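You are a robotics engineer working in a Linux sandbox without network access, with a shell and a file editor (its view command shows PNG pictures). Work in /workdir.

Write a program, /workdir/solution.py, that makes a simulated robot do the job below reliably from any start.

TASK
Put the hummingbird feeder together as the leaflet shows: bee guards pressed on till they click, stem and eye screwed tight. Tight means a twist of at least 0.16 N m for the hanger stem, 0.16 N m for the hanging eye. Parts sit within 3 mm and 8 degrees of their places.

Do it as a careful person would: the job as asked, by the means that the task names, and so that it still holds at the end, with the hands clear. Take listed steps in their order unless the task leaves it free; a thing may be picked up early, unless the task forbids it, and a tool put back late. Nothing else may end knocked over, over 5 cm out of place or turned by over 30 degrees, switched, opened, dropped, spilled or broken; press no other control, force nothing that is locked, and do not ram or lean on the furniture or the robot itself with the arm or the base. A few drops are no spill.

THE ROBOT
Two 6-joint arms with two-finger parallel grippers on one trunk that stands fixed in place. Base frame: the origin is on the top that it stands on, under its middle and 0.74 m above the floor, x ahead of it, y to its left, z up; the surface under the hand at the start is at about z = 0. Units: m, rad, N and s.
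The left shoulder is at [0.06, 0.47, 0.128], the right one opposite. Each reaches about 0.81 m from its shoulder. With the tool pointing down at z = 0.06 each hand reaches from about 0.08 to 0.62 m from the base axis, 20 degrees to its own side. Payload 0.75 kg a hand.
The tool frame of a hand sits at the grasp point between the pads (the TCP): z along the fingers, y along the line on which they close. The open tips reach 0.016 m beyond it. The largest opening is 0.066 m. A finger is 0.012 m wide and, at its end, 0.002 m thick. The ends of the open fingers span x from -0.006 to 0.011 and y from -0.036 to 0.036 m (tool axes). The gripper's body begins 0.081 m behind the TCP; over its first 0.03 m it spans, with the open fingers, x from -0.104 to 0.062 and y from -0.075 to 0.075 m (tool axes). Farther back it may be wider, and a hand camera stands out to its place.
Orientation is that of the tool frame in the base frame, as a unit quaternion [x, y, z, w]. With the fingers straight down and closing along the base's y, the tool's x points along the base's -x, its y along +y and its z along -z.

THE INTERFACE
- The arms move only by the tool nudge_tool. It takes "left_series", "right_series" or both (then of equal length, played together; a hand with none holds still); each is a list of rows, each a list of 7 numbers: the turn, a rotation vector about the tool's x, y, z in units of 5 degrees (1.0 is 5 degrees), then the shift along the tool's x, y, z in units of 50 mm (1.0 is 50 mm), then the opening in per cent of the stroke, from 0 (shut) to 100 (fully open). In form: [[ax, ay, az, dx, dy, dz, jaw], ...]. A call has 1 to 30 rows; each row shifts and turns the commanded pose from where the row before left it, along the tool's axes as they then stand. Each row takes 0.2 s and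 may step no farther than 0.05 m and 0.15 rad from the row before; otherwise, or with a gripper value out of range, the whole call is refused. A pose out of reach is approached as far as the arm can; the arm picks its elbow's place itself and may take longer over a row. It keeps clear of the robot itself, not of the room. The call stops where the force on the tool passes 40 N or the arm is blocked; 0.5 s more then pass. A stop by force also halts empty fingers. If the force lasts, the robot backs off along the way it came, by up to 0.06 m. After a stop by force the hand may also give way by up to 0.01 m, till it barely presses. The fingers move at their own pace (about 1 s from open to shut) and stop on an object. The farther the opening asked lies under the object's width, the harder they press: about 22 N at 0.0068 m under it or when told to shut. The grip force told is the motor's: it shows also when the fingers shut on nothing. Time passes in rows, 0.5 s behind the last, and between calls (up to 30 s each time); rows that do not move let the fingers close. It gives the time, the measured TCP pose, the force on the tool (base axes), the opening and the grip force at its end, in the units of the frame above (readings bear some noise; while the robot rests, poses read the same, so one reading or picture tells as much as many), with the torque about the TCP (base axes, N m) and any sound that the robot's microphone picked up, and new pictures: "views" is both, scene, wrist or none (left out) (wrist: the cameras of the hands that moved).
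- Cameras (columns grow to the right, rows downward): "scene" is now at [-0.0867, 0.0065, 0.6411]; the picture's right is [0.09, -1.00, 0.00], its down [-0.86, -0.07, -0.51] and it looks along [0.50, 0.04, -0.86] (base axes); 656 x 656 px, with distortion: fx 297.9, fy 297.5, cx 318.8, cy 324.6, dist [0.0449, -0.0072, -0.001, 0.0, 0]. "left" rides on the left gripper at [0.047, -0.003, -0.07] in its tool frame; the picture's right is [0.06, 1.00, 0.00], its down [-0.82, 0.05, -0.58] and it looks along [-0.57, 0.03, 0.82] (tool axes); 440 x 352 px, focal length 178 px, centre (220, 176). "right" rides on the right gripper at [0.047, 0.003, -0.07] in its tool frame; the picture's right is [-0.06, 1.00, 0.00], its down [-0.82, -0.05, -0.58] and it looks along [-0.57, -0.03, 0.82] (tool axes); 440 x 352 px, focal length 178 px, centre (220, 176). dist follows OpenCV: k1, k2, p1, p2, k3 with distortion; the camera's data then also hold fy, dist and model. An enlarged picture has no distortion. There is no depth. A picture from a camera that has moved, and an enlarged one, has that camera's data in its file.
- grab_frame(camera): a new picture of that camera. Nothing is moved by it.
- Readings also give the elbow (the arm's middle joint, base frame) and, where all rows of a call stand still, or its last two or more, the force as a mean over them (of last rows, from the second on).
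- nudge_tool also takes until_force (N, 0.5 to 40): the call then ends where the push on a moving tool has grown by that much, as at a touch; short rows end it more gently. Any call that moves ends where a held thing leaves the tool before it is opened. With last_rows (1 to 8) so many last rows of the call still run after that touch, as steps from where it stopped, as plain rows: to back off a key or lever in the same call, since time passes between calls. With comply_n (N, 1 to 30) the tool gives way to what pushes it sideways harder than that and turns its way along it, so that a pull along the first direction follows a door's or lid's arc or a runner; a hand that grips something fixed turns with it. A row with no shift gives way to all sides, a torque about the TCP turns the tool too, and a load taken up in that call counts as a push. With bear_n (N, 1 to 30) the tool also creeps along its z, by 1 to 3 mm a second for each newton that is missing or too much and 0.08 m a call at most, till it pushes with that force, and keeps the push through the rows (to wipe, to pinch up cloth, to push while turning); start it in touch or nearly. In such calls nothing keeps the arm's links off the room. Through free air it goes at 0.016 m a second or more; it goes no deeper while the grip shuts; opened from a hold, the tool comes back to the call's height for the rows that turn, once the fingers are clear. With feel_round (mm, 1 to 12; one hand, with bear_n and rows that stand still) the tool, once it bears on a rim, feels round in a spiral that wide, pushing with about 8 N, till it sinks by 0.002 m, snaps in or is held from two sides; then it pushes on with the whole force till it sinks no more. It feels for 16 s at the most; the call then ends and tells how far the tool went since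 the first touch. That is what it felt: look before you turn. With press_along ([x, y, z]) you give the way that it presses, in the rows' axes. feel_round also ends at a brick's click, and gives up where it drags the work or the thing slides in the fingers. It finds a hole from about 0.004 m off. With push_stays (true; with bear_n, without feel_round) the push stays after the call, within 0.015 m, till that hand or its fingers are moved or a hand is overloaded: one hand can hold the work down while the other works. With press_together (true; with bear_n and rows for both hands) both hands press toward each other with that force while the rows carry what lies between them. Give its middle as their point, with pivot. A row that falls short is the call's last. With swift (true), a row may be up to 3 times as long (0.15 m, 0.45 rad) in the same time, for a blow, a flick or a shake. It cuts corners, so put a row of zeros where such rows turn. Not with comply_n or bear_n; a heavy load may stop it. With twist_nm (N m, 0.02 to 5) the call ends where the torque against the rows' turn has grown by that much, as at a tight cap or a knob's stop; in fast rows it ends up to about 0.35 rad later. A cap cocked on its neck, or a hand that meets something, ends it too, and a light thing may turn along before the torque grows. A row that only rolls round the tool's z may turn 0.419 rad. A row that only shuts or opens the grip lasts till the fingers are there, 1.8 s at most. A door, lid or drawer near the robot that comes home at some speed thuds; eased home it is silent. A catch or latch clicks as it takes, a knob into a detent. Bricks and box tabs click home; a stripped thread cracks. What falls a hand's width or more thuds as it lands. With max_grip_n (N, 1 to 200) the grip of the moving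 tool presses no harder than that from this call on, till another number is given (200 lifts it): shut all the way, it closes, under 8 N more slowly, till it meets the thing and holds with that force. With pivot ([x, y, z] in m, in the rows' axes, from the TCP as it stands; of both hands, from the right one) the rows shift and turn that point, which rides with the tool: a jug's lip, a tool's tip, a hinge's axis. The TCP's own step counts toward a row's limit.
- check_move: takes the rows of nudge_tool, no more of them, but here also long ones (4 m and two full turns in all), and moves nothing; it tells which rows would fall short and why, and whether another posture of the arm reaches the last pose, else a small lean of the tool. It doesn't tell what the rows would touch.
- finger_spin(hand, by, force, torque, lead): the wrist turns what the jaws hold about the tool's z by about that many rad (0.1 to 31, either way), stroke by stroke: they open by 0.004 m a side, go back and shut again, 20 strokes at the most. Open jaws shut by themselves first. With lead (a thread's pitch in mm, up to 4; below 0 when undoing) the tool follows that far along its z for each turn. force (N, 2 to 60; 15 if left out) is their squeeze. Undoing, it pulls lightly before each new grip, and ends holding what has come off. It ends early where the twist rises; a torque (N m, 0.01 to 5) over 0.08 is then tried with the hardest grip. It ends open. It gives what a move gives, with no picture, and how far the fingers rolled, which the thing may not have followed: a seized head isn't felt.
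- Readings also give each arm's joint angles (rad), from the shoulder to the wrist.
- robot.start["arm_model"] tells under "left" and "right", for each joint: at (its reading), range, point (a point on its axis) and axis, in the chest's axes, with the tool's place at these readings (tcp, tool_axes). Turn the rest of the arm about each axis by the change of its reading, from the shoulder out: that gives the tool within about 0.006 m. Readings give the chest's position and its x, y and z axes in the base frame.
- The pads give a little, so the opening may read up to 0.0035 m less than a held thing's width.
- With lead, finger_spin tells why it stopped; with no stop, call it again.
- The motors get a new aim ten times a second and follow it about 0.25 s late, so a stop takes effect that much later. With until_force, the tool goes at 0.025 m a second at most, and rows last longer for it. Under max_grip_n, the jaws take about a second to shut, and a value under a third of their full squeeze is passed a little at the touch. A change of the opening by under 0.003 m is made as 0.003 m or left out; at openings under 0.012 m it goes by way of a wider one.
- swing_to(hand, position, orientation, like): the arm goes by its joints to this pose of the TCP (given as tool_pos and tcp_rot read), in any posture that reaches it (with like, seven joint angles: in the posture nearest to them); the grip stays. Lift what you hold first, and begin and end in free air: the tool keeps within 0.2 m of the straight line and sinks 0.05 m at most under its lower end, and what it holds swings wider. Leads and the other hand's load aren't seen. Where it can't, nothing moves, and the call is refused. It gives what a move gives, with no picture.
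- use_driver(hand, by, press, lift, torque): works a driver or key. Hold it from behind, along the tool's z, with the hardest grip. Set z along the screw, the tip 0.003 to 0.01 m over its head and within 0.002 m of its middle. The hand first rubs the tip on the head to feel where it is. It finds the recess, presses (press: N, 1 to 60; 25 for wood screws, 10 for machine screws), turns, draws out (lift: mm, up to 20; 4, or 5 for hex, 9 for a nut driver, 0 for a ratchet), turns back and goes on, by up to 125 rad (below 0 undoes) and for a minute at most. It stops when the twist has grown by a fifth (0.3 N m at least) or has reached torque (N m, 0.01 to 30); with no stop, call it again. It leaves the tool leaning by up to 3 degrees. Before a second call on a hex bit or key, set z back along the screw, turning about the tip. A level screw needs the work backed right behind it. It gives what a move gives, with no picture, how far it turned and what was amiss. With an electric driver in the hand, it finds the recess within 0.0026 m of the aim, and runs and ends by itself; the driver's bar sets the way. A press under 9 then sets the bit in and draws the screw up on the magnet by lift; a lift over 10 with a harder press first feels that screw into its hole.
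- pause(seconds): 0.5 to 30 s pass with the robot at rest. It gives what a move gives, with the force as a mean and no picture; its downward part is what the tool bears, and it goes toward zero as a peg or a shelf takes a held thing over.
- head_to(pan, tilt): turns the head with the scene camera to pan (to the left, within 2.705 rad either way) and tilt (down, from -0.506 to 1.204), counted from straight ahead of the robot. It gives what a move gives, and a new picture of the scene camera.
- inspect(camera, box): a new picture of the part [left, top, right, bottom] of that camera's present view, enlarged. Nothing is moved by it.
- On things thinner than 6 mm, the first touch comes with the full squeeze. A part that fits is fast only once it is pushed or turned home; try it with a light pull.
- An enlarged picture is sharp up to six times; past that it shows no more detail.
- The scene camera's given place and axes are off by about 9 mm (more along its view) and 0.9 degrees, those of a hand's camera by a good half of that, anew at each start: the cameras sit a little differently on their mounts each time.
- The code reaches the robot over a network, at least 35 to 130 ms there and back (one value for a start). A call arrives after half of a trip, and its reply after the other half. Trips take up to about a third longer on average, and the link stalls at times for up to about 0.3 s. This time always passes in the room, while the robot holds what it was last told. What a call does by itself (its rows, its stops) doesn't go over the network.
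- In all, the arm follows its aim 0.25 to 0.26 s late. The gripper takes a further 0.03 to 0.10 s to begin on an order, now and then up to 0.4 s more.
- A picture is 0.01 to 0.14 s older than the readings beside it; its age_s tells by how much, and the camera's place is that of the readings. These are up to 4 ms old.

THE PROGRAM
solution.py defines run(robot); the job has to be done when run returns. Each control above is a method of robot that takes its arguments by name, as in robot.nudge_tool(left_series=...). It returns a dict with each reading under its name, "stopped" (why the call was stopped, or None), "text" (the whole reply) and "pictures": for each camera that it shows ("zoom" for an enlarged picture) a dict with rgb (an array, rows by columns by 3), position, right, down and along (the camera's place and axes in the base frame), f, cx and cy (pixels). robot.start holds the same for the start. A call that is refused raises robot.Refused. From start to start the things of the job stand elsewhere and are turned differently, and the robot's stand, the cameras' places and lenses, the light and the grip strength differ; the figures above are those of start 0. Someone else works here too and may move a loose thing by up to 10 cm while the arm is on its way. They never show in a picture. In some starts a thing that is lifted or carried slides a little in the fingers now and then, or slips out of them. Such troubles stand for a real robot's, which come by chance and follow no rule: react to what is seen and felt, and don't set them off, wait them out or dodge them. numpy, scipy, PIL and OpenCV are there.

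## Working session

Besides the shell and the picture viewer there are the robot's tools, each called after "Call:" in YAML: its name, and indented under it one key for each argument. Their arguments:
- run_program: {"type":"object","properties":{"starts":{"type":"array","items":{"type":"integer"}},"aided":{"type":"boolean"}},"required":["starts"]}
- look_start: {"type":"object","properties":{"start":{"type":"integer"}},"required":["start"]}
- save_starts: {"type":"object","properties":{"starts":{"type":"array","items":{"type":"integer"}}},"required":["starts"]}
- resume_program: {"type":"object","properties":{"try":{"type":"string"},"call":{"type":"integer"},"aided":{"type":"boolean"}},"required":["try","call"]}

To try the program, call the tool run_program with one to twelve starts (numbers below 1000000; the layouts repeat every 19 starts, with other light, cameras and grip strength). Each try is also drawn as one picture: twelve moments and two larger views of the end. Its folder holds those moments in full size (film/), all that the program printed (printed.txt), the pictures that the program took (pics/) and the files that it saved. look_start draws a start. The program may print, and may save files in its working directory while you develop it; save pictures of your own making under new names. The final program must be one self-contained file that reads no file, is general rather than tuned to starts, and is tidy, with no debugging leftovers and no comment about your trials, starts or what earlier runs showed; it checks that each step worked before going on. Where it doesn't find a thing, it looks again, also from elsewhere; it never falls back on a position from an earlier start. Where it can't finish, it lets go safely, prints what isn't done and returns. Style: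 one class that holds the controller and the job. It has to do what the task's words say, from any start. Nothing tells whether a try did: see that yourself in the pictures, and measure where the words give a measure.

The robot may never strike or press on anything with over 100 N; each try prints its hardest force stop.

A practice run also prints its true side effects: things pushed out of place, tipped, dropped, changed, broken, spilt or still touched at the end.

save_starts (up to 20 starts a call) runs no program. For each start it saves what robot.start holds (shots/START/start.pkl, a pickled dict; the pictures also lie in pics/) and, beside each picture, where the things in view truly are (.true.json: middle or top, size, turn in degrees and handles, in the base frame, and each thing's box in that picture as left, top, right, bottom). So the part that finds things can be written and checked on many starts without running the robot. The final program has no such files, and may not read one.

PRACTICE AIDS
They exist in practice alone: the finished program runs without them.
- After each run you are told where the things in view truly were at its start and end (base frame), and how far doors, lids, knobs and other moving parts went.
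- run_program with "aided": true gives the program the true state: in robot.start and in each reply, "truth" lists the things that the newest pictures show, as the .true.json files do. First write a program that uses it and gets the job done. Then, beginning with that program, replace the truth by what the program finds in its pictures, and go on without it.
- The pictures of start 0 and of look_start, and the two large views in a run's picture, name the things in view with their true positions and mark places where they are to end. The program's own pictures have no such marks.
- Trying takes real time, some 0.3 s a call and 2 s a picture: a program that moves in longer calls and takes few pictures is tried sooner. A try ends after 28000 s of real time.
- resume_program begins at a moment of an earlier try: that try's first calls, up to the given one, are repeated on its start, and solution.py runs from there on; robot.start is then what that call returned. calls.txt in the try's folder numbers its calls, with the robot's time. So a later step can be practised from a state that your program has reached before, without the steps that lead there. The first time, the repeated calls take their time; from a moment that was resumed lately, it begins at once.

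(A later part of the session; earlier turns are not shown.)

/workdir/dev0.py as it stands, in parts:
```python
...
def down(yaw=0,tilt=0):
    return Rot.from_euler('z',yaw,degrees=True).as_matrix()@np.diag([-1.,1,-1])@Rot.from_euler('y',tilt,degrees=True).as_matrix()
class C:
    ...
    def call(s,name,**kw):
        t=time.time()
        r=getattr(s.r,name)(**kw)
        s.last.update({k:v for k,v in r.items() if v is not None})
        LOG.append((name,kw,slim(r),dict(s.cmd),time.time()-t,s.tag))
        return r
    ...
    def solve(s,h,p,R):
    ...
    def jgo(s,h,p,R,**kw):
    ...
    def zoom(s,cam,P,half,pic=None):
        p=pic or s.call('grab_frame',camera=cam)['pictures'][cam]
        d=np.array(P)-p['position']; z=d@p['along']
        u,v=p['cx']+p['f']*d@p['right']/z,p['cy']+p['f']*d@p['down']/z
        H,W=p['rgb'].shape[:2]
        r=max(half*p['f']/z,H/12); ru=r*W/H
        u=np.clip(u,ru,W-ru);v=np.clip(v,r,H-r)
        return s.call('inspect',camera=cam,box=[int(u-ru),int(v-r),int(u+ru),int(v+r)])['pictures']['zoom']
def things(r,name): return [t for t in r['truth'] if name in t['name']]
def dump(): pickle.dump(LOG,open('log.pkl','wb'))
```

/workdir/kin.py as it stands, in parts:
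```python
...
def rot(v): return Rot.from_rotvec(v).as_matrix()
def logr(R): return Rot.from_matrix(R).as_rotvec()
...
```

View /workdir/v/a.png

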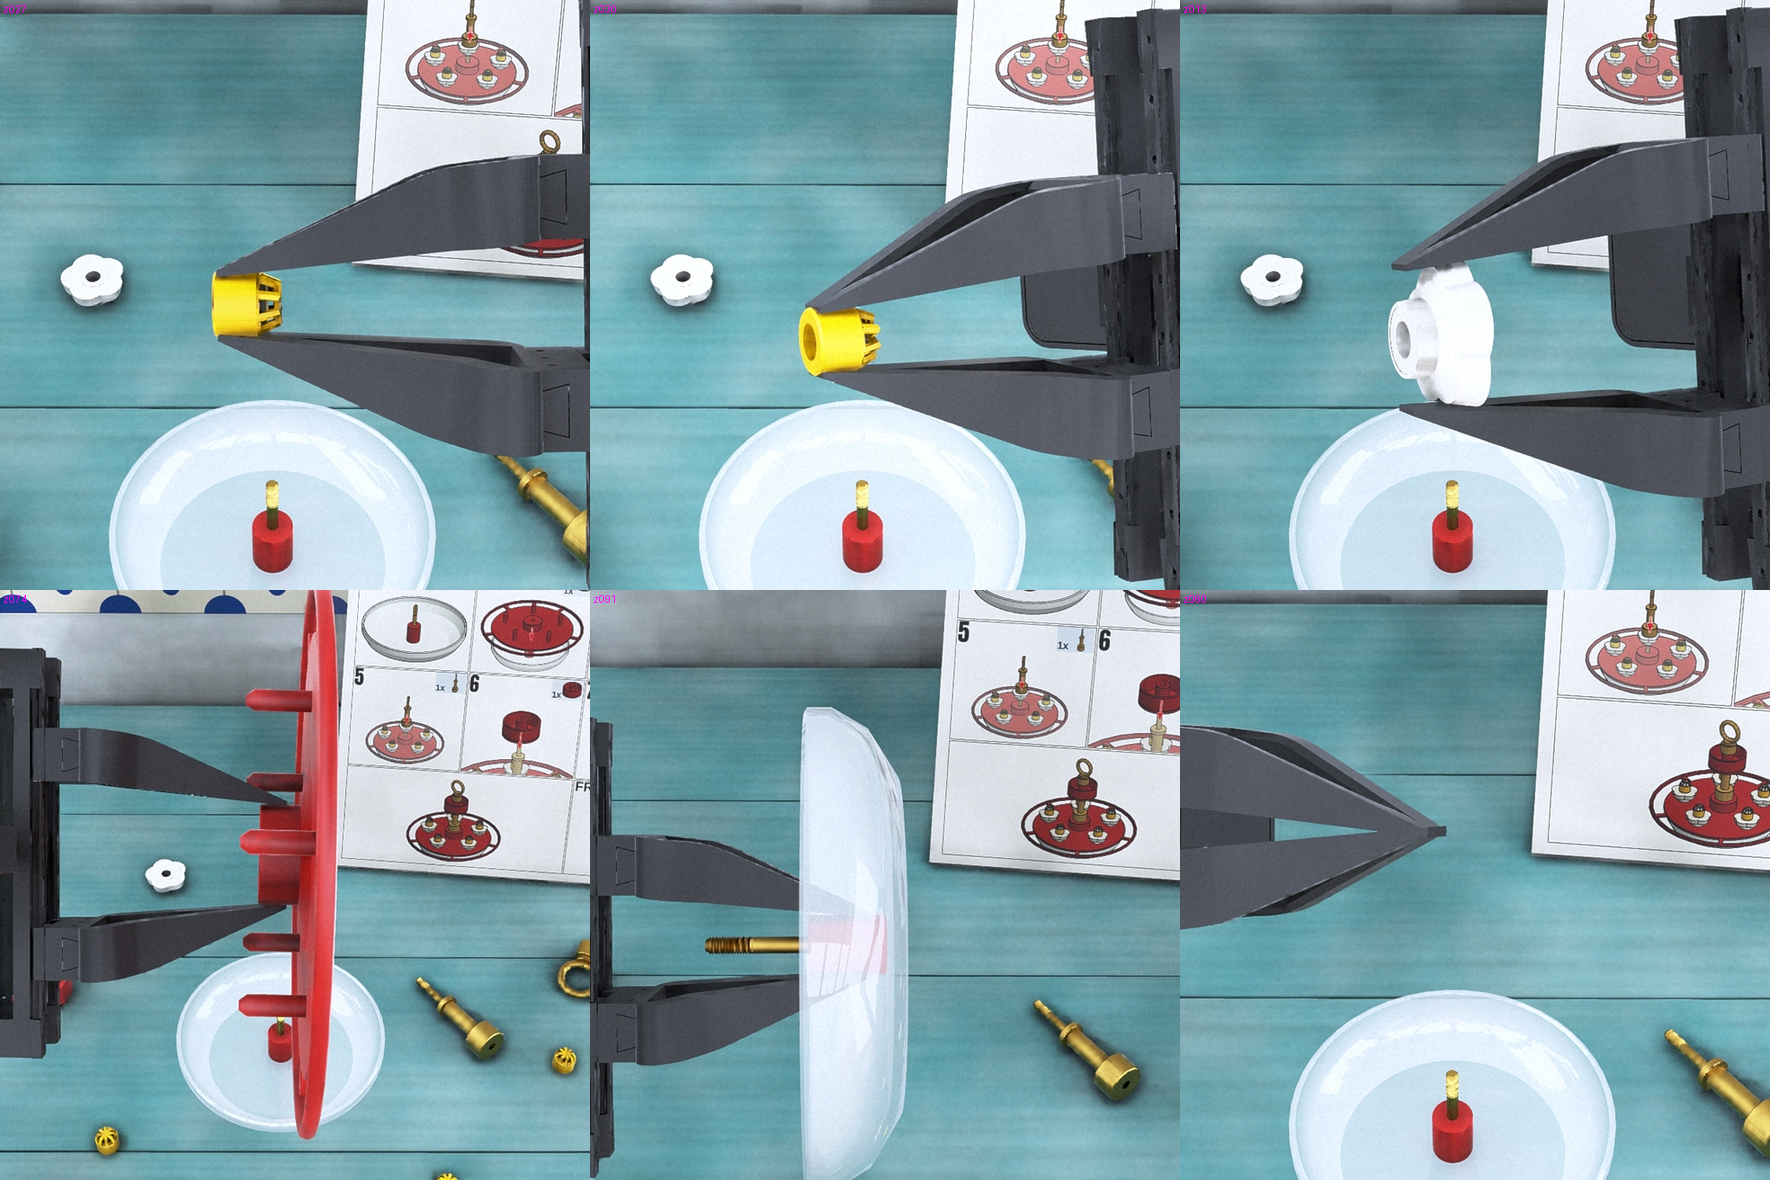

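View /workdir/v/b.png

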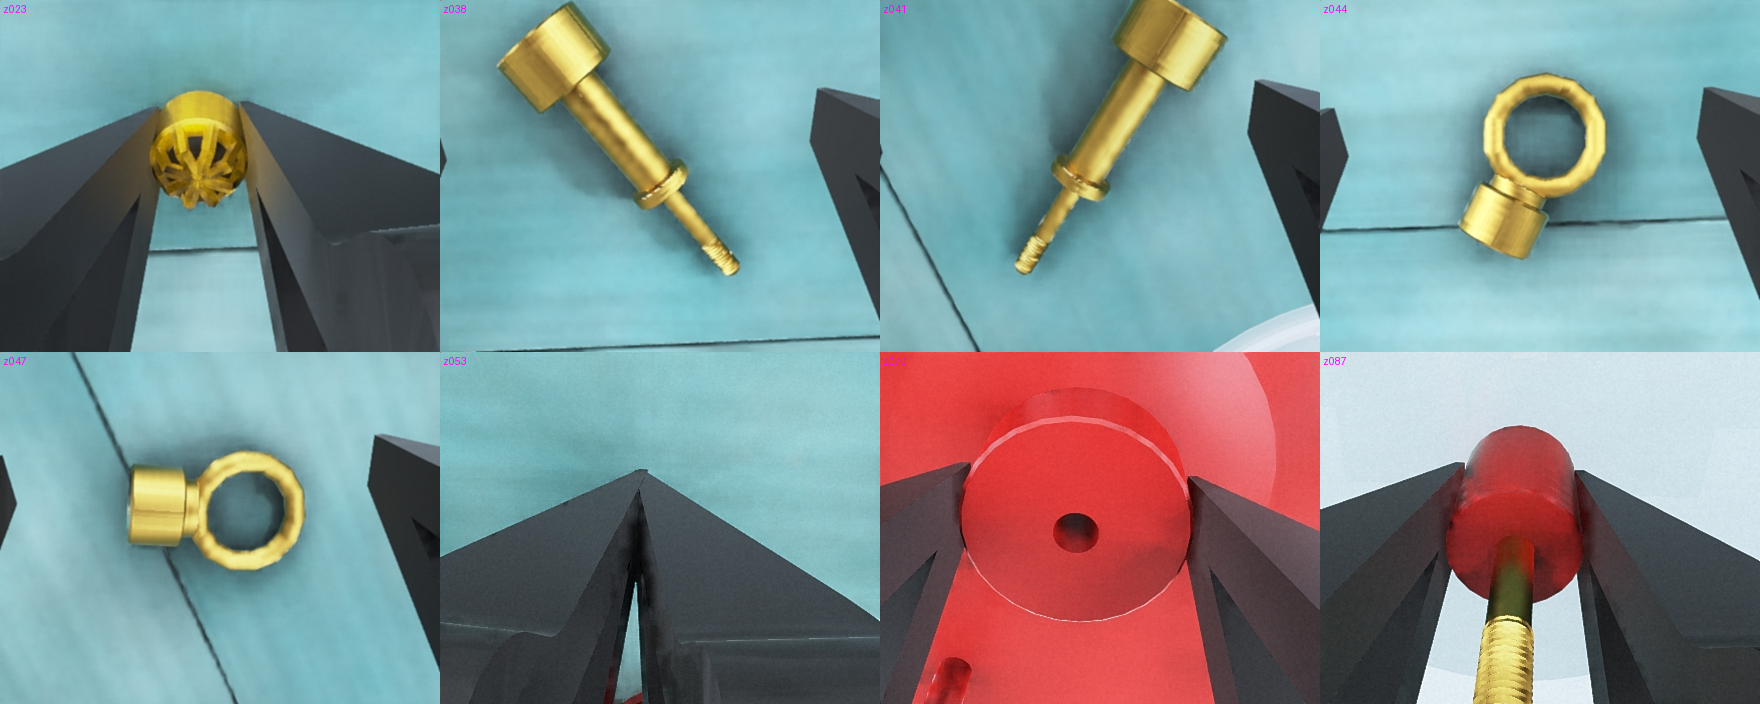

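```bash
cd /workdir; cat > solution.py <<'EOF'
import sys; sys.path.insert(0,'/workdir')
from dev0 import *
def run(robot):
    c=C(robot); S=robot.start
    rng=np.random.default_rng(int(abs(S['pictures']['scene']['f'])*10))
    try:
        T=[t for t in S['truth'] if 'leaflet' not in t['name']]
        P=np.array([t['centre'] for t in T])
        park={'left':[0.2,0.62,0.25],'right':[0.15,-0.62,0.25]}
        for h in park: c.jgo(h,park[h],down())
        c.tag='scene'
        pic=c.call('grab_frame',camera='scene')['pictures']['scene']
        for t in T:
            if 'guard' not in t['name'] and 'flower' not in t['name'] or rng.random()<0.4:
                c.zoom('scene',t['centre'],max(t['size'])*0.6,pic)
        lf=things(S,'leaflet')[0]['centre']
        for h,sg in (('left',1),('right',-1)):
            n=0
            while n<22:
                p=np.array([rng.uniform(0.15,0.5),sg*rng.uniform(-0.05,0.42),rng.uniform(0.1,0.2)])
                if p[0]>lf[0]-0.25 and p[1]<lf[1]+0.35: continue
                R=down(rng.uniform(-150,150),rng.choice([0,0,0,-25,25]))
                if c.solve(h,p,R) is None: continue
                cam=p+R@[0.047,0,-0.07]; d=(P-cam)@R
                z=-0.57*d[:,0]+0.82*d[:,2]; v=(-0.82*d[:,0]-0.58*d[:,2])/z; u=d[:,1]/z
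                vis=(z>0.05)&(z<0.4)&(abs(u)<1.15)&(v>-0.9)&((v<-0.2)|((abs(u)<0.35)&(v<0.5)))
                if vis.sum()<4 and not vis[1]: continue
                c.tag='cal '+h
                r=c.jgo(h,p,R,views='wrist'); n+=1
                if n%4==0:
                    for i in np.argsort(np.where(vis,z,9))[:2]:
                        if vis[i]: c.zoom(h,P[i],max(T[i]['size'])*0.65,r['pictures'][h])
            c.jgo(h,park[h],down())
    finally:
        dump()
EOF
```

```text
(no output)
```

Call:
run_program:
  starts: [12,7,10]
  aided: true

```text
start 12: the program ran to its end; ended at 222 s after 81 calls; force stops 0; side effects: none; picture: runs/007_start12/film.png
truly, at the start (base frame, m): feeder dish middle [0.372, 0.002, 0.032], turned -87.0 degrees; feeder cover middle [0.392, 0.373, 0.014], turned 134.0 degrees; feeder flower middle [0.186, -0.172, 0.008], turned 58.0 degrees; feeder flower middle [0.343, -0.305, 0.008], turned -41.0 degrees; feeder flower middle [0.167, -0.347, 0.008], turned 135.0 degrees; feeder flower middle [0.554, 0.107, 0.008], turned 37.0 degrees; feeder flower middle [0.416, -0.405, 0.008], turned 171.0 degrees; ant moat middle [0.362, 0.176, 0.012], turned 17.0 degrees; bee guard middle [0.342, -0.484, 0.008], turned 166.0 degrees; bee guard middle [0.262, -0.12, 0.008], turned 22.0 degrees; bee guard middle [0.295, 0.126, 0.008], turned -169.0 degrees; bee guard middle [0.363, -0.216, 0.008], turned -50.0 degrees; bee guard middle [0.418, -0.33, 0.008], turned 18.0 degrees; hanger stem middle [0.406, -0.135, 0.01], turned 35.0 degrees; hanging eye middle [0.449, -0.248, 0.008], turned -120.0 degrees; hummingbird feeder leaflet middle [0.651, -0.261, 0.133], turned -96.0 degrees
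truly, at the end (base frame, m): feeder dish middle [0.372, 0.002, 0.032], turned -87.0 degrees; feeder cover middle [0.392, 0.373, 0.014], turned 134.0 degrees; feeder flower middle [0.186, -0.172, 0.008], turned 58.0 degrees; feeder flower middle [0.343, -0.305, 0.008], turned -41.0 degrees; feeder flower middle [0.167, -0.347, 0.008], turned 135.0 degrees; feeder flower middle [0.554, 0.107, 0.008], turned 37.0 degrees; feeder flower middle [0.416, -0.405, 0.008], turned 171.0 degrees; ant moat middle [0.362, 0.176, 0.012], turned 17.0 degrees; bee guard middle [0.342, -0.484, 0.008], turned 166.0 degrees; bee guard middle [0.262, -0.12, 0.008], turned 22.0 degrees; bee guard middle [0.295, 0.126, 0.008], turned -169.0 degrees; bee guard middle [0.363, -0.216, 0.008], turned -50.0 degrees; bee guard middle [0.418, -0.33, 0.008], turned 18.0 degrees; hanger stem middle [0.406, -0.135, 0.01], turned 35.0 degrees; hanging eye middle [0.449, -0.248, 0.008], turned -120.0 degrees

start 7: the program ran to its end; ended at 225 s after 85 calls; force stops 0; side effects: none; picture: runs/007_start7/film.png
truly, at the start (base frame, m): feeder dish middle [0.467, 0.138, 0.032], turned 40.0 degrees; feeder cover middle [0.457, 0.406, 0.014], turned 105.0 degrees; feeder flower middle [0.409, -0.195, 0.008], turned -90.0 degrees; feeder flower middle [0.444, -0.063, 0.008], turned -13.0 degrees; feeder flower middle [0.313, -0.082, 0.008], turned -178.0 degrees; feeder flower middle [0.24, 0.031, 0.008], turned -93.0 degrees; feeder flower middle [0.485, -0.124, 0.008], turned -127.0 degrees; ant moat middle [0.128, 0.136, 0.012], turned 35.0 degrees; bee guard middle [0.341, -0.203, 0.008], turned -171.0 degrees; bee guard middle [0.269, 0.26, 0.008], turned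 139.0 degrees; bee guard middle [0.273, -0.204, 0.008], turned -116.0 degrees; bee guard middle [0.315, 0.072, 0.008], turned 26.0 degrees; bee guard middle [0.171, -0.061, 0.008], turned -50.0 degrees; hanger stem middle [0.187, 0.314, 0.01], turned 144.0 degrees; hanging eye middle [0.352, -0.282, 0.008], turned -88.0 degrees; hummingbird feeder leaflet middle [0.68, -0.215, 0.133], turned -99.0 degrees
truly, at the end (base frame, m): feeder dish middle [0.467, 0.138, 0.032], turned 40.0 degrees; feeder cover middle [0.457, 0.406, 0.014], turned 105.0 degrees; feeder flower middle [0.409, -0.195, 0.008], turned -90.0 degrees; feeder flower middle [0.444, -0.063, 0.008], turned -13.0 degrees; feeder flower middle [0.313, -0.082, 0.008], turned -178.0 degrees; feeder flower middle [0.24, 0.031, 0.008], turned -93.0 degrees; feeder flower middle [0.485, -0.124, 0.008], turned -127.0 degrees; ant moat middle [0.128, 0.136, 0.012], turned 35.0 degrees; bee guard middle [0.341, -0.203, 0.008], turned -171.0 degrees; bee guard middle [0.269, 0.26, 0.008], turned 139.0 degrees; bee guard middle [0.273, -0.204, 0.008], turned -116.0 degrees; bee guard middle [0.315, 0.072, 0.008], turned 26.0 degrees; bee guard middle [0.171, -0.061, 0.008], turned -50.0 degrees; hanger stem middle [0.187, 0.314, 0.01], turned 144.0 degrees; hanging eye middle [0.352, -0.282, 0.008], turned -88.0 degrees

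start 10: the program ran to its end; ended at 227 s after 86 calls; force stops 0; side effects: none; picture: runs/007_start10/film.png
truly, at the start (base frame, m): feeder dish middle [0.232, 0.085, 0.032], turned 83.0 degrees; feeder cover middle [0.366, 0.328, 0.014], turned -4.0 degrees; feeder flower middle [0.319, -0.137, 0.008], turned -25.0 degrees; feeder flower middle [0.218, -0.351, 0.008], turned 50.0 degrees; feeder flower middle [0.085, -0.225, 0.008], turned 177.0 degrees; feeder flower middle [0.155, 0.21, 0.008], turned -2.0 degrees; feeder flower middle [0.295, -0.35, 0.008], turned 91.0 degrees; ant moat middle [0.091, -0.134, 0.012], turned -50.0 degrees; bee guard middle [0.284, -0.078, 0.008], turned -136.0 degrees; bee guard middle [0.29, -0.245, 0.008], turned -106.0 degrees; bee guard middle [0.441, 0.071, 0.008], turned -159.0 degrees; bee guard middle [0.166, -0.214, 0.008], turned -27.0 degrees; bee guard middle [0.253, -0.235, 0.008], turned -137.0 degrees; hanger stem middle [0.409, -0.036, 0.01], turned -19.0 degrees; hanging eye middle [0.187, -0.091, 0.008], turned 170.0 degrees; hummingbird feeder leaflet middle [0.559, -0.297, 0.133], turned -91.0 degrees
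truly, at the end (base frame, m): feeder dish middle [0.232, 0.085, 0.032], turned 83.0 degrees; feeder cover middle [0.366, 0.328, 0.014], turned -4.0 degrees; feeder flower middle [0.319, -0.137, 0.008], turned -25.0 degrees; feeder flower middle [0.218, -0.351, 0.008], turned 50.0 degrees; feeder flower middle [0.085, -0.225, 0.008], turned 177.0 degrees; feeder flower middle [0.155, 0.21, 0.008], turned -2.0 degrees; feeder flower middle [0.295, -0.35, 0.008], turned 91.0 degrees; ant moat middle [0.091, -0.134, 0.012], turned -50.0 degrees; bee guard middle [0.284, -0.078, 0.008], turned -136.0 degrees; bee guard middle [0.29, -0.245, 0.008], turned -106.0 degrees; bee guard middle [0.441, 0.071, 0.008], turned -159.0 degrees; bee guard middle [0.166, -0.214, 0.008], turned -27.0 degrees; bee guard middle [0.253, -0.235, 0.008], turned -137.0 degrees; hanger stem middle [0.409, -0.036, 0.01], turned -19.0 degrees; hanging eye middle [0.187, -0.091, 0.008], turned 170.0 degrees
```

```bash
cd /workdir; ls -l --time-style=full-iso runs/00[789]*/{solution.py,log.pkl,film.png} | awk '{print $7,$9}'; grep -h -c "stopped" runs/00[789]*/dev.txt
```

```text
00:00:00.000000000 runs/007_start10/film.png
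18:38:41.509590410 runs/007_start10/log.pkl
18:33:05.537697586 runs/007_start10/solution.py
00:00:00.000000000 runs/007_start12/film.png
18:38:25.901591111 runs/007_start12/log.pkl
18:33:04.233691841 runs/007_start12/solution.py
00:00:00.000000000 runs/007_start7/film.png
18:38:38.493590546 runs/007_start7/log.pkl
18:33:05.860364140 runs/007_start7/solution.py
0
0
0
```

```bash
cd /workdir; cat > vis.py <<'EOF'
import numpy as np, cv2
from kin import rot, logr
cv2.setNumThreads(1)
def rz(a): return rot([0,0,a])
def turned(profile, n=32, at=(0,0)):
    a=np.arange(n)*2*np.pi/n
    return np.concatenate([np.c_[at[0]+r*np.cos(a),at[1]+r*np.sin(a),np.full(n,z)] for r,z in profile])
def hoop(R,r,n,m=12):
    b=np.arange(m)*2*np.pi/m
    sec=np.c_[R+r*np.cos(b),np.zeros(m),r*np.sin(b)]
    return [np.r_[sec@rz(2*np.pi*k/n).T,sec@rz(2*np.pi*(k+1)/n).T] for k in range(n)]
def five(body,phase=0): return [body@rz(phase+k*0.4*np.pi).T for k in range(5)]
DIMS=dict(
 cover=dict(ringR=101.5,ringr=3,ringz=2,disc=81,th=3,sw=3,sz=3,hub=18,hubz=19,pegR=54,peg=4,pegz=28),
 flower=dict(c=10,r=7.5,z1=9.5,c0=6.5,r0=5.5,z0=6,top=15,foot=8.5),
 guard=dict(r=8,z=10.5,r2=6,z2=15,top=16),
 moat=dict(r=26,h=24,r0=26),
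 stem=dict(r=13,h=18,sh=6.5,fl=10,f0=55,f1=58,rod=3,top=88),
 eye=dict(r=11,h=15,nk=7,nz=19,R=14.5,t=3,c=33),
 dish=dict(r=79,h=30,r1=78,h1=18,r0=62),
 post=dict(r=10,z0=3,h=30),
 stud=dict(r=3,top=64),
)
def bodies(kind,d):
    if kind=='cover':
        spoke=np.array([[x,y,z] for x in (d['disc']-3,d['ringR']) for y in (-d['sw'],d['sw']) for z in (0,d['sz'])])
        return [turned([(d['disc'],0),(d['disc'],d['th'])],90),turned([(d['hub'],0),(d['hub'],d['hubz'])])]+[b+[0,0,d['ringz']] for b in hoop(d['ringR'],d['ringr'],60)]+five(spoke,0.2*np.pi)+five(turned([(d['peg'],0),(d['peg'],d['pegz']-4),(2,d['pegz'])],16,(d['pegR'],0)))
    if kind=='flower':
        return [turned([(d['foot'],0),(d['foot'],d['top'])]),turned([(12,d['z1']),(12,d['top'])])]+five(np.r_[turned([(d['r'],d['z1']),(d['r'],d['top'])],32,(d['c'],0)),turned([(d['r0'],d['z0'])],32,(d['c0'],0))])
    if kind=='guard': return [turned([(d['r'],0),(d['r'],d['z']),(d['r2'],d['z2']),(1,d['top'])],40)]
    if kind=='moat': return [turned([(d['r0'],0),(d['r'],d['h'])],60)]
    if kind=='stem': return [turned([(d['r'],0),(d['r'],d['h'])],40),turned([(d['sh'],1),(d['sh'],d['f1'])]),turned([(d['fl'],d['f0']),(d['fl'],d['f1'])]),turned([(d['rod'],d['f0']),(d['rod'],d['top']-1),(d['rod']-1,d['top'])],16)]
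    if kind=='eye': return [turned([(d['r'],0),(d['r'],d['h'])],40),turned([(d['nk'],1),(d['nk'],d['nz'])])]+[b[:,[0,2,1]]+[0,0,d['c']] for b in hoop(d['R'],d['t'],24)]
    if kind=='dish': return [turned([(d['r0'],0),(d['r1'],d['h1']),(d['r'],d['h'])],90)]
    if kind=='post': return [turned([(d['r'],d['z0']),(d['r'],d['h'])],40)]
    if kind=='stud': return [turned([(d['r'],30),(d['r'],d['top']-1),(d['r']-1,d['top'])],16)]
COL=dict(cover='red',moat='red',post='red',flower='white',dish='white',guard='gold',stem='gold',eye='gold',stud='gold')
class Shape:
    def __init__(s,kind,d=None):
        b=bodies(kind,d or DIMS[kind]); s.kind=kind; s.colour=COL[kind]
        s.X=np.concatenate(b)/1000; e=np.cumsum([0]+[len(x) for x in b]); s.parts=list(zip(e[:-1],e[1:]))
class View:
    def __init__(s,pic):
        img=pic['rgb']; s.f,s.cx,s.cy=pic['f'],pic['cx']-OFF,pic['cy']-OFF
        if 'dist' in pic:
            K=np.array([[s.f,0,s.cx],[0,pic['fy'],s.cy],[0,0,1]]); K2=K.copy(); K2[1,1]=s.f
            img=cv2.undistort(img,K,np.array(pic['dist'],float),None,K2)
        s.rgb=img; s.img=cv2.GaussianBlur(img.astype(np.float32),(0,0),0.7)
        U,_,V=np.linalg.svd(np.c_[pic['right'],pic['down'],pic['along']]); s.R=U@V; s.t=np.array(pic['position'])
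        s.h,s.w=img.shape[:2]
    def proj(s,Pc): return Pc[...,:2]/np.maximum(Pc[...,2:],1e-3)*s.f+[s.cx,s.cy]
    def sample(s,uv): return cv2.remap(s.img,uv[...,0].astype(np.float32),uv[...,1].astype(np.float32),cv2.INTER_CUBIC,borderMode=cv2.BORDER_REPLICATE)
OFF=0.5
def likeness(c,colour):
    r,g,b=c[...,0],c[...,1],c[...,2]; top=c.max(-1)+10
    if colour=='red': x=((r-np.maximum(g,b))/top-0.2)/0.08
    elif colour=='gold': x=np.minimum((np.minimum(r,g)-b)/top-0.12,0.45-(r-g)/top)/0.05
    elif colour=='white': x=np.minimum((c.min(-1)/top-0.8)/0.03,(top-120)/15)
    return 1/(1+np.exp(-np.clip(x,-20,20)))
def outline(shape,v,R,t,step=3.0):
    Pc=shape.X@R.T+t; uv=v.proj(Pc).astype(np.float32)
    mask=np.zeros((v.h*2,v.w*2),np.uint8); A=[];B=[]
    for a,b in shape.parts:
        if Pc[a:b,2].min()<0.01: continue
        i=cv2.convexHull(uv[a:b],returnPoints=False)[:,0]+a
        cv2.fillConvexPoly(mask,np.round((uv[i]*2+0.5)*8).astype(np.int32),1,shift=3)
        A.append(i);B.append(np.roll(i,-1))
    if not A: return np.zeros(0,int),np.zeros(0,int),np.zeros(0),np.zeros((0,2)),np.zeros((0,2))
    A=np.concatenate(A);B=np.concatenate(B); d=uv[B]-uv[A]; L=np.linalg.norm(d,axis=1)+1e-9
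    near=(np.abs(uv[A]-[v.w/2,v.h/2]).max(1)<v.w+L); A,B,d,L=A[near],B[near],d[near],L[near]
    S=np.r_[0,np.cumsum(L)]; at=np.arange(0,S[-1],step); k=np.searchsorted(S,at,'right')-1; fr=(at-S[k])/L[k]
    u=uv[A[k]]+d[k]*fr[:,None]; n=np.c_[d[k,1],-d[k,0]]/L[k,None]
    za,zb=Pc[A[k],2],Pc[B[k],2]; fr=fr*za/(fr*za+(1-fr)*zb)
    ok=(u>4).all(1)&(u<[v.w-5,v.h-5]).all(1)
    for o in (1.2,3):
        q=np.clip(np.round((u+n*o)*2+0.5).astype(int),0,[v.w*2-1,v.h*2-1]); ok&=mask[q[:,1],q[:,0]]==0
    return A[k][ok],B[k][ok],fr[ok],u[ok],n[ok]
def edges(v,u,n,colour,reach):
    T=np.arange(-reach-3,reach+3.01,0.5)
    c=v.sample(u[:,None]+n[:,None]*T[None,:,None])
    g=np.linalg.norm(c[:,7:-5]-c[:,5:-7],axis=2); like=likeness(c,colour)
    inn=np.maximum(like[:,2:-10],like[:,:-12]); out=np.minimum(like[:,10:-2],like[:,12:])
    sc=g*inn*(1-out)*np.exp(-0.5*(T[6:-6]/reach)**2)
    sc[:,1:-1]*=(g[:,1:-1]>=g[:,:-2])&(g[:,1:-1]>=g[:,2:]); sc[:,[0,-1]]=0
    k=np.clip(sc.argmax(1),1,g.shape[1]-2); i=np.arange(len(u))
    a,b,d=g[i,k-1],g[i,k],g[i,k+1]
    off=T[k+6]+0.25*(a-d)/np.minimum(a-2*b+d,-1e-6)
    o=c[i,k+12]; finger=(o.max(1)<FING*c[i,k].max(1))&(np.minimum(o[:,1],o[:,2])<1.15*o[:,0]+4)&((o[:,0]<1.8*o[:,1]+10))
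    return off,(sc[i,k]>4)&~finger
FING=0.62
def fit(shape,views,R,t,sig_t=0.02,sig_r=0.1,reach=(10,6,4,3,2,2),step=3.0,free=None):
    R0,t0=R,t; W=np.diag(1/np.r_[np.broadcast_to(sig_t,3),np.broadcast_to(sig_r,3)]**2)
    out=None
    for rc in reach:
        obs=[];total=0
        for v in views:
            A,B,fr,u,n=outline(shape,v,R,t,step); total+=len(u)
            if len(u)==0: continue
            off,ok=edges(v,u,n,shape.colour,rc)
            obs.append((v,A[ok],B[ok],fr[ok],(u+n*off[:,None])[ok],n[ok]))
        if sum(len(o[1]) for o in obs)<6: return None
        for it in range(3):
            Js=[];es=[]
            for v,A,B,fr,ue,n in obs:
                X=shape.X[A]*(1-fr[:,None])+shape.X[B]*fr[:,None]; P=X@R.T+t
                es.append(((v.proj(P)-ue)*n).sum(1))
                gr=np.c_[n,-(n*P[:,:2]).sum(1)/P[:,2]]*v.f/P[:,2:]
                gr=gr@R
                Js.append(np.c_[gr,np.cross(X,gr)])
            Jm=np.concatenate(Js);e=np.concatenate(es)
            w=1/(1+(e/(0.25*rc))**2)**2/0.7**2
            H=Jm.T@(Jm*w[:,None])
            d=np.linalg.solve(H+W,-Jm.T@(w*e)-W@np.r_[R.T@(t-t0),logr(R0.T@R)])
            t=t+R@d[:3];R=R@rot(d[3:])
    return dict(R=R,t=t,H=H,obs=obs,e=e,n=int((abs(e)<1).sum()),total=total,rms=float(np.sqrt(np.mean(np.minimum(e**2,1)))))
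def draw(shape,v,R,t,res=None,scale=2,img=None):
    if img is None: img=cv2.resize(v.rgb,None,fx=scale,fy=scale,interpolation=cv2.INTER_CUBIC)
    A,B,fr,u,n=outline(shape,v,R,t,2.0)
    for p in (u+0.5)*scale-0.5: cv2.circle(img,tuple(np.round(p*8).astype(int)),4,(0,0,255),-1,cv2.LINE_AA,3)
    if res:
        for o in res['obs']:
            if o[0] is v:
                for p in (o[4]+0.5)*scale-0.5: cv2.circle(img,tuple(np.round(p*8).astype(int)),5,(0,255,0),-1,cv2.LINE_AA,3)
    return img
KIND={'feeder dish':'dish','feeder cover':'cover','feeder flower':'flower','ant moat':'moat','bee guard':'guard','hanger stem':'stem','hanging eye':'eye'}
def true_pose(t):
    k=KIND[t['name']]; c=np.array(t['centre'],float); y=np.radians(t['yaw'])
    if k in('stem','eye'): return k,None,c
    return k,rz(y),np.r_[c[:2],0]
EOF
cat > t1.py <<'EOF'
import pickle,sys,numpy as np
from vis import *
from PIL import Image
np.set_printoptions(precision=2,suppress=True,linewidth=150)
L=pickle.load(open('runs/007_start12/log.pkl','rb'))
T=[t for t in L[0][2]['truth'] if t['name'] in KIND]
SH={k:Shape(k) for k in DIMS}
ims=[]
seen=set()
for l in L:
    if l[0]=='inspect' and l[5]=='scene':
        v=View(l[2]['pictures']['zoom'])
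        t=min(T,key=lambda t:np.linalg.norm(v.proj((np.array(t['centre'])-v.t)@v.R)-328))
        k,R,p=true_pose(t)
        if R is None or k in seen: continue
        seen.add(k)
        for k in ([k] if k!='dish' else ['dish','post','stud']):
            best=None
            for a in ((0,18,36,54) if k in('cover','flower') else (0,)):
                r=fit(SH[k],[v],v.R.T@R@rz(np.radians(a)),v.R.T@(p-v.t),sig_t=[0.02,0.02,0.002],sig_r=[0.02,0.02,0.3],reach=(40,25,15,8,4,3,2))
                if r and (best is None or r['n']>best['n']): best=r
            if best is None: print(k,'none'); continue
            r=best; Rw=v.R@r['R']
            print(k,r['n'],r['total'],r['rms'],(v.R@r['t']+v.t-p)*1000,np.degrees(logr(R.T@Rw)))
            c=v.proj(r['t']+r['R']@[0,0,0.01]).astype(int)*2; h=300 if k not in('cover','dish') else 600
            im=draw(SH[k],v,r['R'],r['t'],r)
            if k!='stud': ims.append(cv2.resize(cv2.getRectSubPix(im,(2*h,2*h),(float(c[0]),float(c[1]))) if k in('cover','dish') else cv2.getRectSubPix(im,(h,h),(float(c[0]),float(c[1]))),(600,600),interpolation=cv2.INTER_AREA))
Image.fromarray(np.vstack([np.hstack(ims[:3]),np.hstack(ims[3:6])])).save('v/a.png')
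EOF
python3 t1.py
```

```text
dish 319 357 0.46167172057234385 [13.73  9.95 12.35] [ 0.18  0.4  -2.62]
post 64 68 0.3829493437498826 [23.38 10.02  0.64] [ 1.61 -0.49 35.58]
stud 7 47 0.6357470809534622 [-3.79  9.42 -0.03] [-0.08 -0.22 -0.06]
cover 104 1387 0.655074651779084 [6.38 5.07 1.39] [-2.11 -0.01 -3.53]
flower 30 92 0.679176294676701 [20.24  4.23  0.9 ] [-0.32 -0.69 39.69]
moat 114 136 0.48128141157017834 [23.22 13.5  -0.91] [ -1.77   0.88 -60.13]
guard noneTraceback (most recent call last):
  File "/workdir/t1.py", line 28, in <module>
    Image.fromarray(np.vstack([np.hstack(ims[:3]),np.hstack(ims[3:6])])).save('v/a.png')
                    ~~~~~~~~~^^^^^^^^^^^^^^^^^^^^^^^^^^^^^^^^^^^^^^^^^^
    return _nx.concatenate(arrs, 0, dtype=dtype, casting=casting)
           ~~~~~~~~~~~~~~~^^^^^^^^^^^^^^^^^^^^^^^^^^^^^^^^^^^^^^^
ValueError: all the input array dimensions except for the concatenation axis must match exactly, but along dimension 1, the array at index 0 has size 1800 and the array at index 1 has size 1200
```

View /workdir/v/a.png

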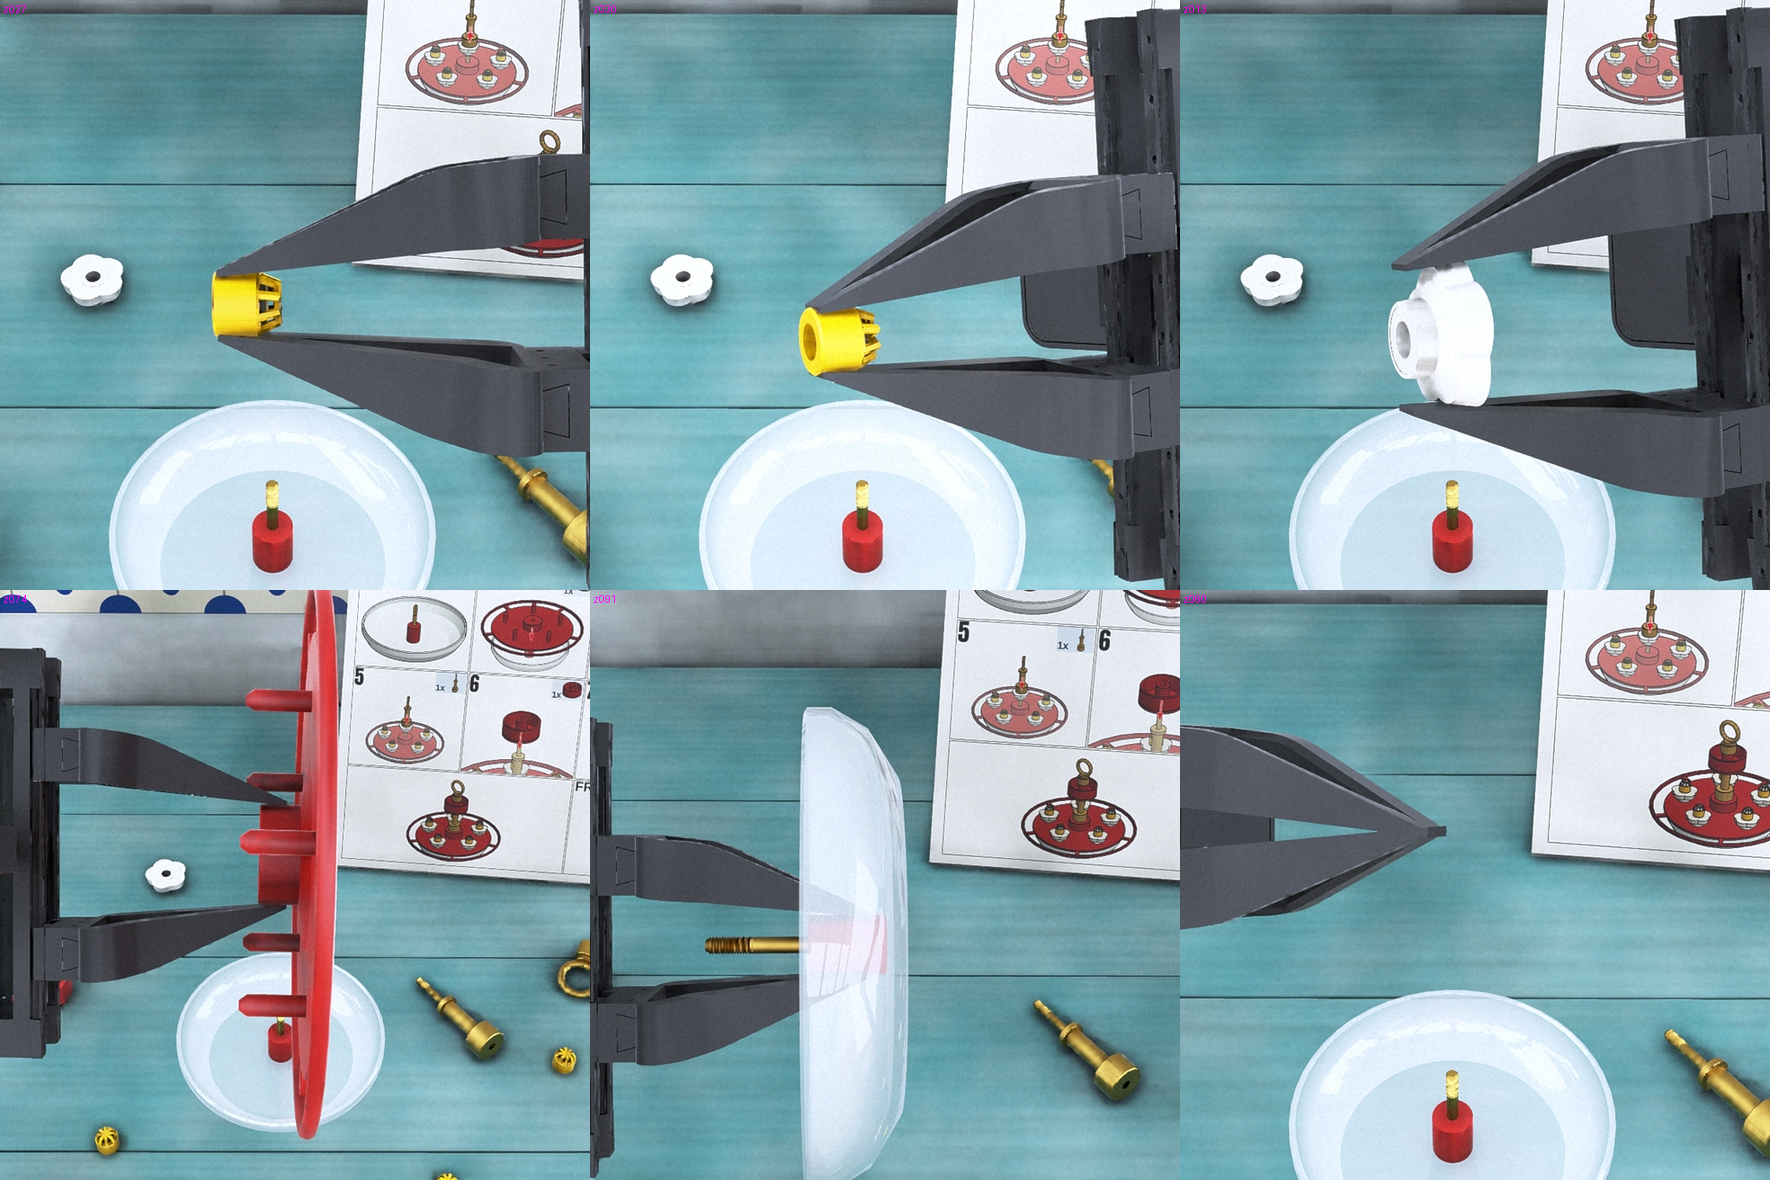

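```bash
cd /workdir; cat >> vis.py <<'EOF'
def evidence(v,colour):
    if not hasattr(v,'ev'): v.ev={}
    if colour not in v.ev:
        c=v.img; like=likeness(c,colour)
        dark=(c.max(-1)<110)&(np.minimum(c[...,1],c[...,2])<1.15*c[...,0]+4)
        v.ev[colour]=np.where(dark&(like<0.5),0,2*like-1).astype(np.float32)
    return v.ev[colour]
def coarse(shape,v,poses,window):
    """best (score,R,t) over poses, shifted across the view by up to window metres"""
    best=(-9,None,None); ev=evidence(v,shape.colour)
    for R,t in poses:
        Pc=shape.X@R.T+t
        if Pc[:,2].min()<0.01: continue
        uv=v.proj(Pc); lo=np.maximum(uv.min(0),0); hi=np.minimum(uv.max(0),[v.w,v.h])
        if (hi-lo).min()<3: continue
        k=max(1,(hi-lo).max()/(50 if shape.kind!='cover' else 160)); pad=4; win=int(np.ceil(window*v.f/t[2]/k))
        o=lo-pad*k; size=np.ceil((hi-lo)/k+2*pad).astype(int)
        m=np.zeros(size[::-1],np.uint8)
        for a,b in shape.parts:
            cv2.fillConvexPoly(m,cv2.convexHull(np.round((uv[a:b]-o)/k*8).astype(np.int32)),1,shift=3)
        band=cv2.dilate(m,np.ones((7,7),np.uint8))-m; core=m.astype(np.float32)
        if shape.kind=='cover': core=core*(1-0.9*cv2.erode(m,np.ones((7,7),np.uint8)))
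        tpl=(core/max(core.sum(),1)-band/max(band.sum(),1)).astype(np.float32)/2
        M=np.array([[k,0,o[0]-win*k],[0,k,o[1]-win*k]])
        area=cv2.warpAffine(ev,M,tuple(size+2*win),flags=cv2.INTER_LINEAR|cv2.WARP_INVERSE_MAP)
        sc=cv2.matchTemplate(area,tpl,cv2.TM_CCORR); _,s,_,at=cv2.minMaxLoc(sc)
        if s>best[0]:
            c=Pc.mean(0); sh=(np.array(at)-win)*k
            best=(s,R,t+np.r_[sh*c[2]/v.f,0])
    return best
def lying(kind,c,a):
    tilt=np.radians(96 if kind=='stem' else 104)
    R=rz(a)@rot([0,tilt,0])@rz(np.pi/2)
    return R,np.array(c)-R[:,2]*(0.044 if kind=='stem' else 0.025)
def guesses(k,t):
    _,R,p=true_pose(t)
    if R is None: return [lying(k,p,a) for a in np.radians(np.arange(0,360,10))]
    if k in('cover','flower'): return [(R@rz(a),p) for a in np.radians(np.arange(0,72,4 if k=='cover' else 12))]
    return [(R,p)]
EOF
cat > t1.py <<'EOF'
import pickle,sys,numpy as np
from vis import *
from PIL import Image
np.set_printoptions(precision=2,suppress=True,linewidth=150)
L=pickle.load(open('runs/007_start12/log.pkl','rb'))
T=[t for t in L[0][2]['truth'] if t['name'] in KIND]
SH={k:Shape(k) for k in DIMS}
ims=[]
seen=set()
for l in L:
    if l[0]=='inspect' and l[5]=='scene':
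        v=View(l[2]['pictures']['zoom'])
        t=min(T,key=lambda t:np.linalg.norm(v.proj((np.array(t['centre'])-v.t)@v.R)-328))
        k=KIND[t['name']]
        if k in seen: continue
        seen.add(k)
        for k in ([k] if k!='dish' else ['dish','post','stud']):
            G=guesses(k,t)
            s,R,tt=coarse(SH[k],v,[(v.R.T@R,v.R.T@(p-v.t)) for R,p in G],0.03)
            r=fit(SH[k],[v],R,tt,sig_t=0.01,sig_r=[0.02,0.02,0.1],reach=(10,8,4,3,2))
            if r is None: print(k,'none',s); continue
            Rw=v.R@r['R']
            print(k,'%.2f'%s,r['n'],r['total'],'%.2f'%r['rms'],(v.R@r['t']+v.t-G[0][1])*1000,np.degrees(logr(G[0][0].T@Rw)),t['yaw'])
            c=v.proj(r['t']+r['R']@SH[k].X.mean(0)).astype(int)*2; h=dict(cover=1200,dish=900,stem=460).get(k,300)
            im=draw(SH[k],v,r['R'],r['t'],r)
            if k!='stud': ims.append(cv2.resize(cv2.getRectSubPix(im,(h,h),(float(c[0]),float(c[1]))),(450,450),interpolation=cv2.INTER_AREA))
ims+=[ims[0]*0]*8
Image.fromarray(np.vstack([np.hstack(ims[:4]),np.hstack(ims[4:8])])).save('v/a.png')
EOF
python3 t1.py
```

```text
dish 0.62 324 357 0.45 [13.29  9.94 12.85] [0.11 0.39 0.13] -87.0
post 0.86 64 68 0.31 [23.84 10.12  0.24] [ 2.03  0.2  -2.1 ] -87.0
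stud 0.79 47 47 0.41 [19.58 10.02  4.94] [0.58 0.16 0.41] -87.0
cover 0.74 717 1374 0.53 [16.27 13.02 11.75] [-0.33  0.64 52.63] 134.0
flower 0.72 53 93 0.69 [-3.86 20.82 34.31] [ 0.24 -1.25 57.23] -41.0
moat 0.93 117 137 0.48 [22.79 13.45 -0.42] [-0.44  1.77  0.48] 17.0
guard 0.85 42 47 0.39 [16.73  7.91  7.39] [ 0.12 -0.05 -0.22] -50.0
stem 0.71 109 149 0.57 [ 45.33 -23.18 -18.87] [ 1.45 32.04 -8.29] 35.0
eye 0.86 135 192 0.51 [65.78 -5.55  4.66] [ -1.77 145.38 -37.64] -120.0
```

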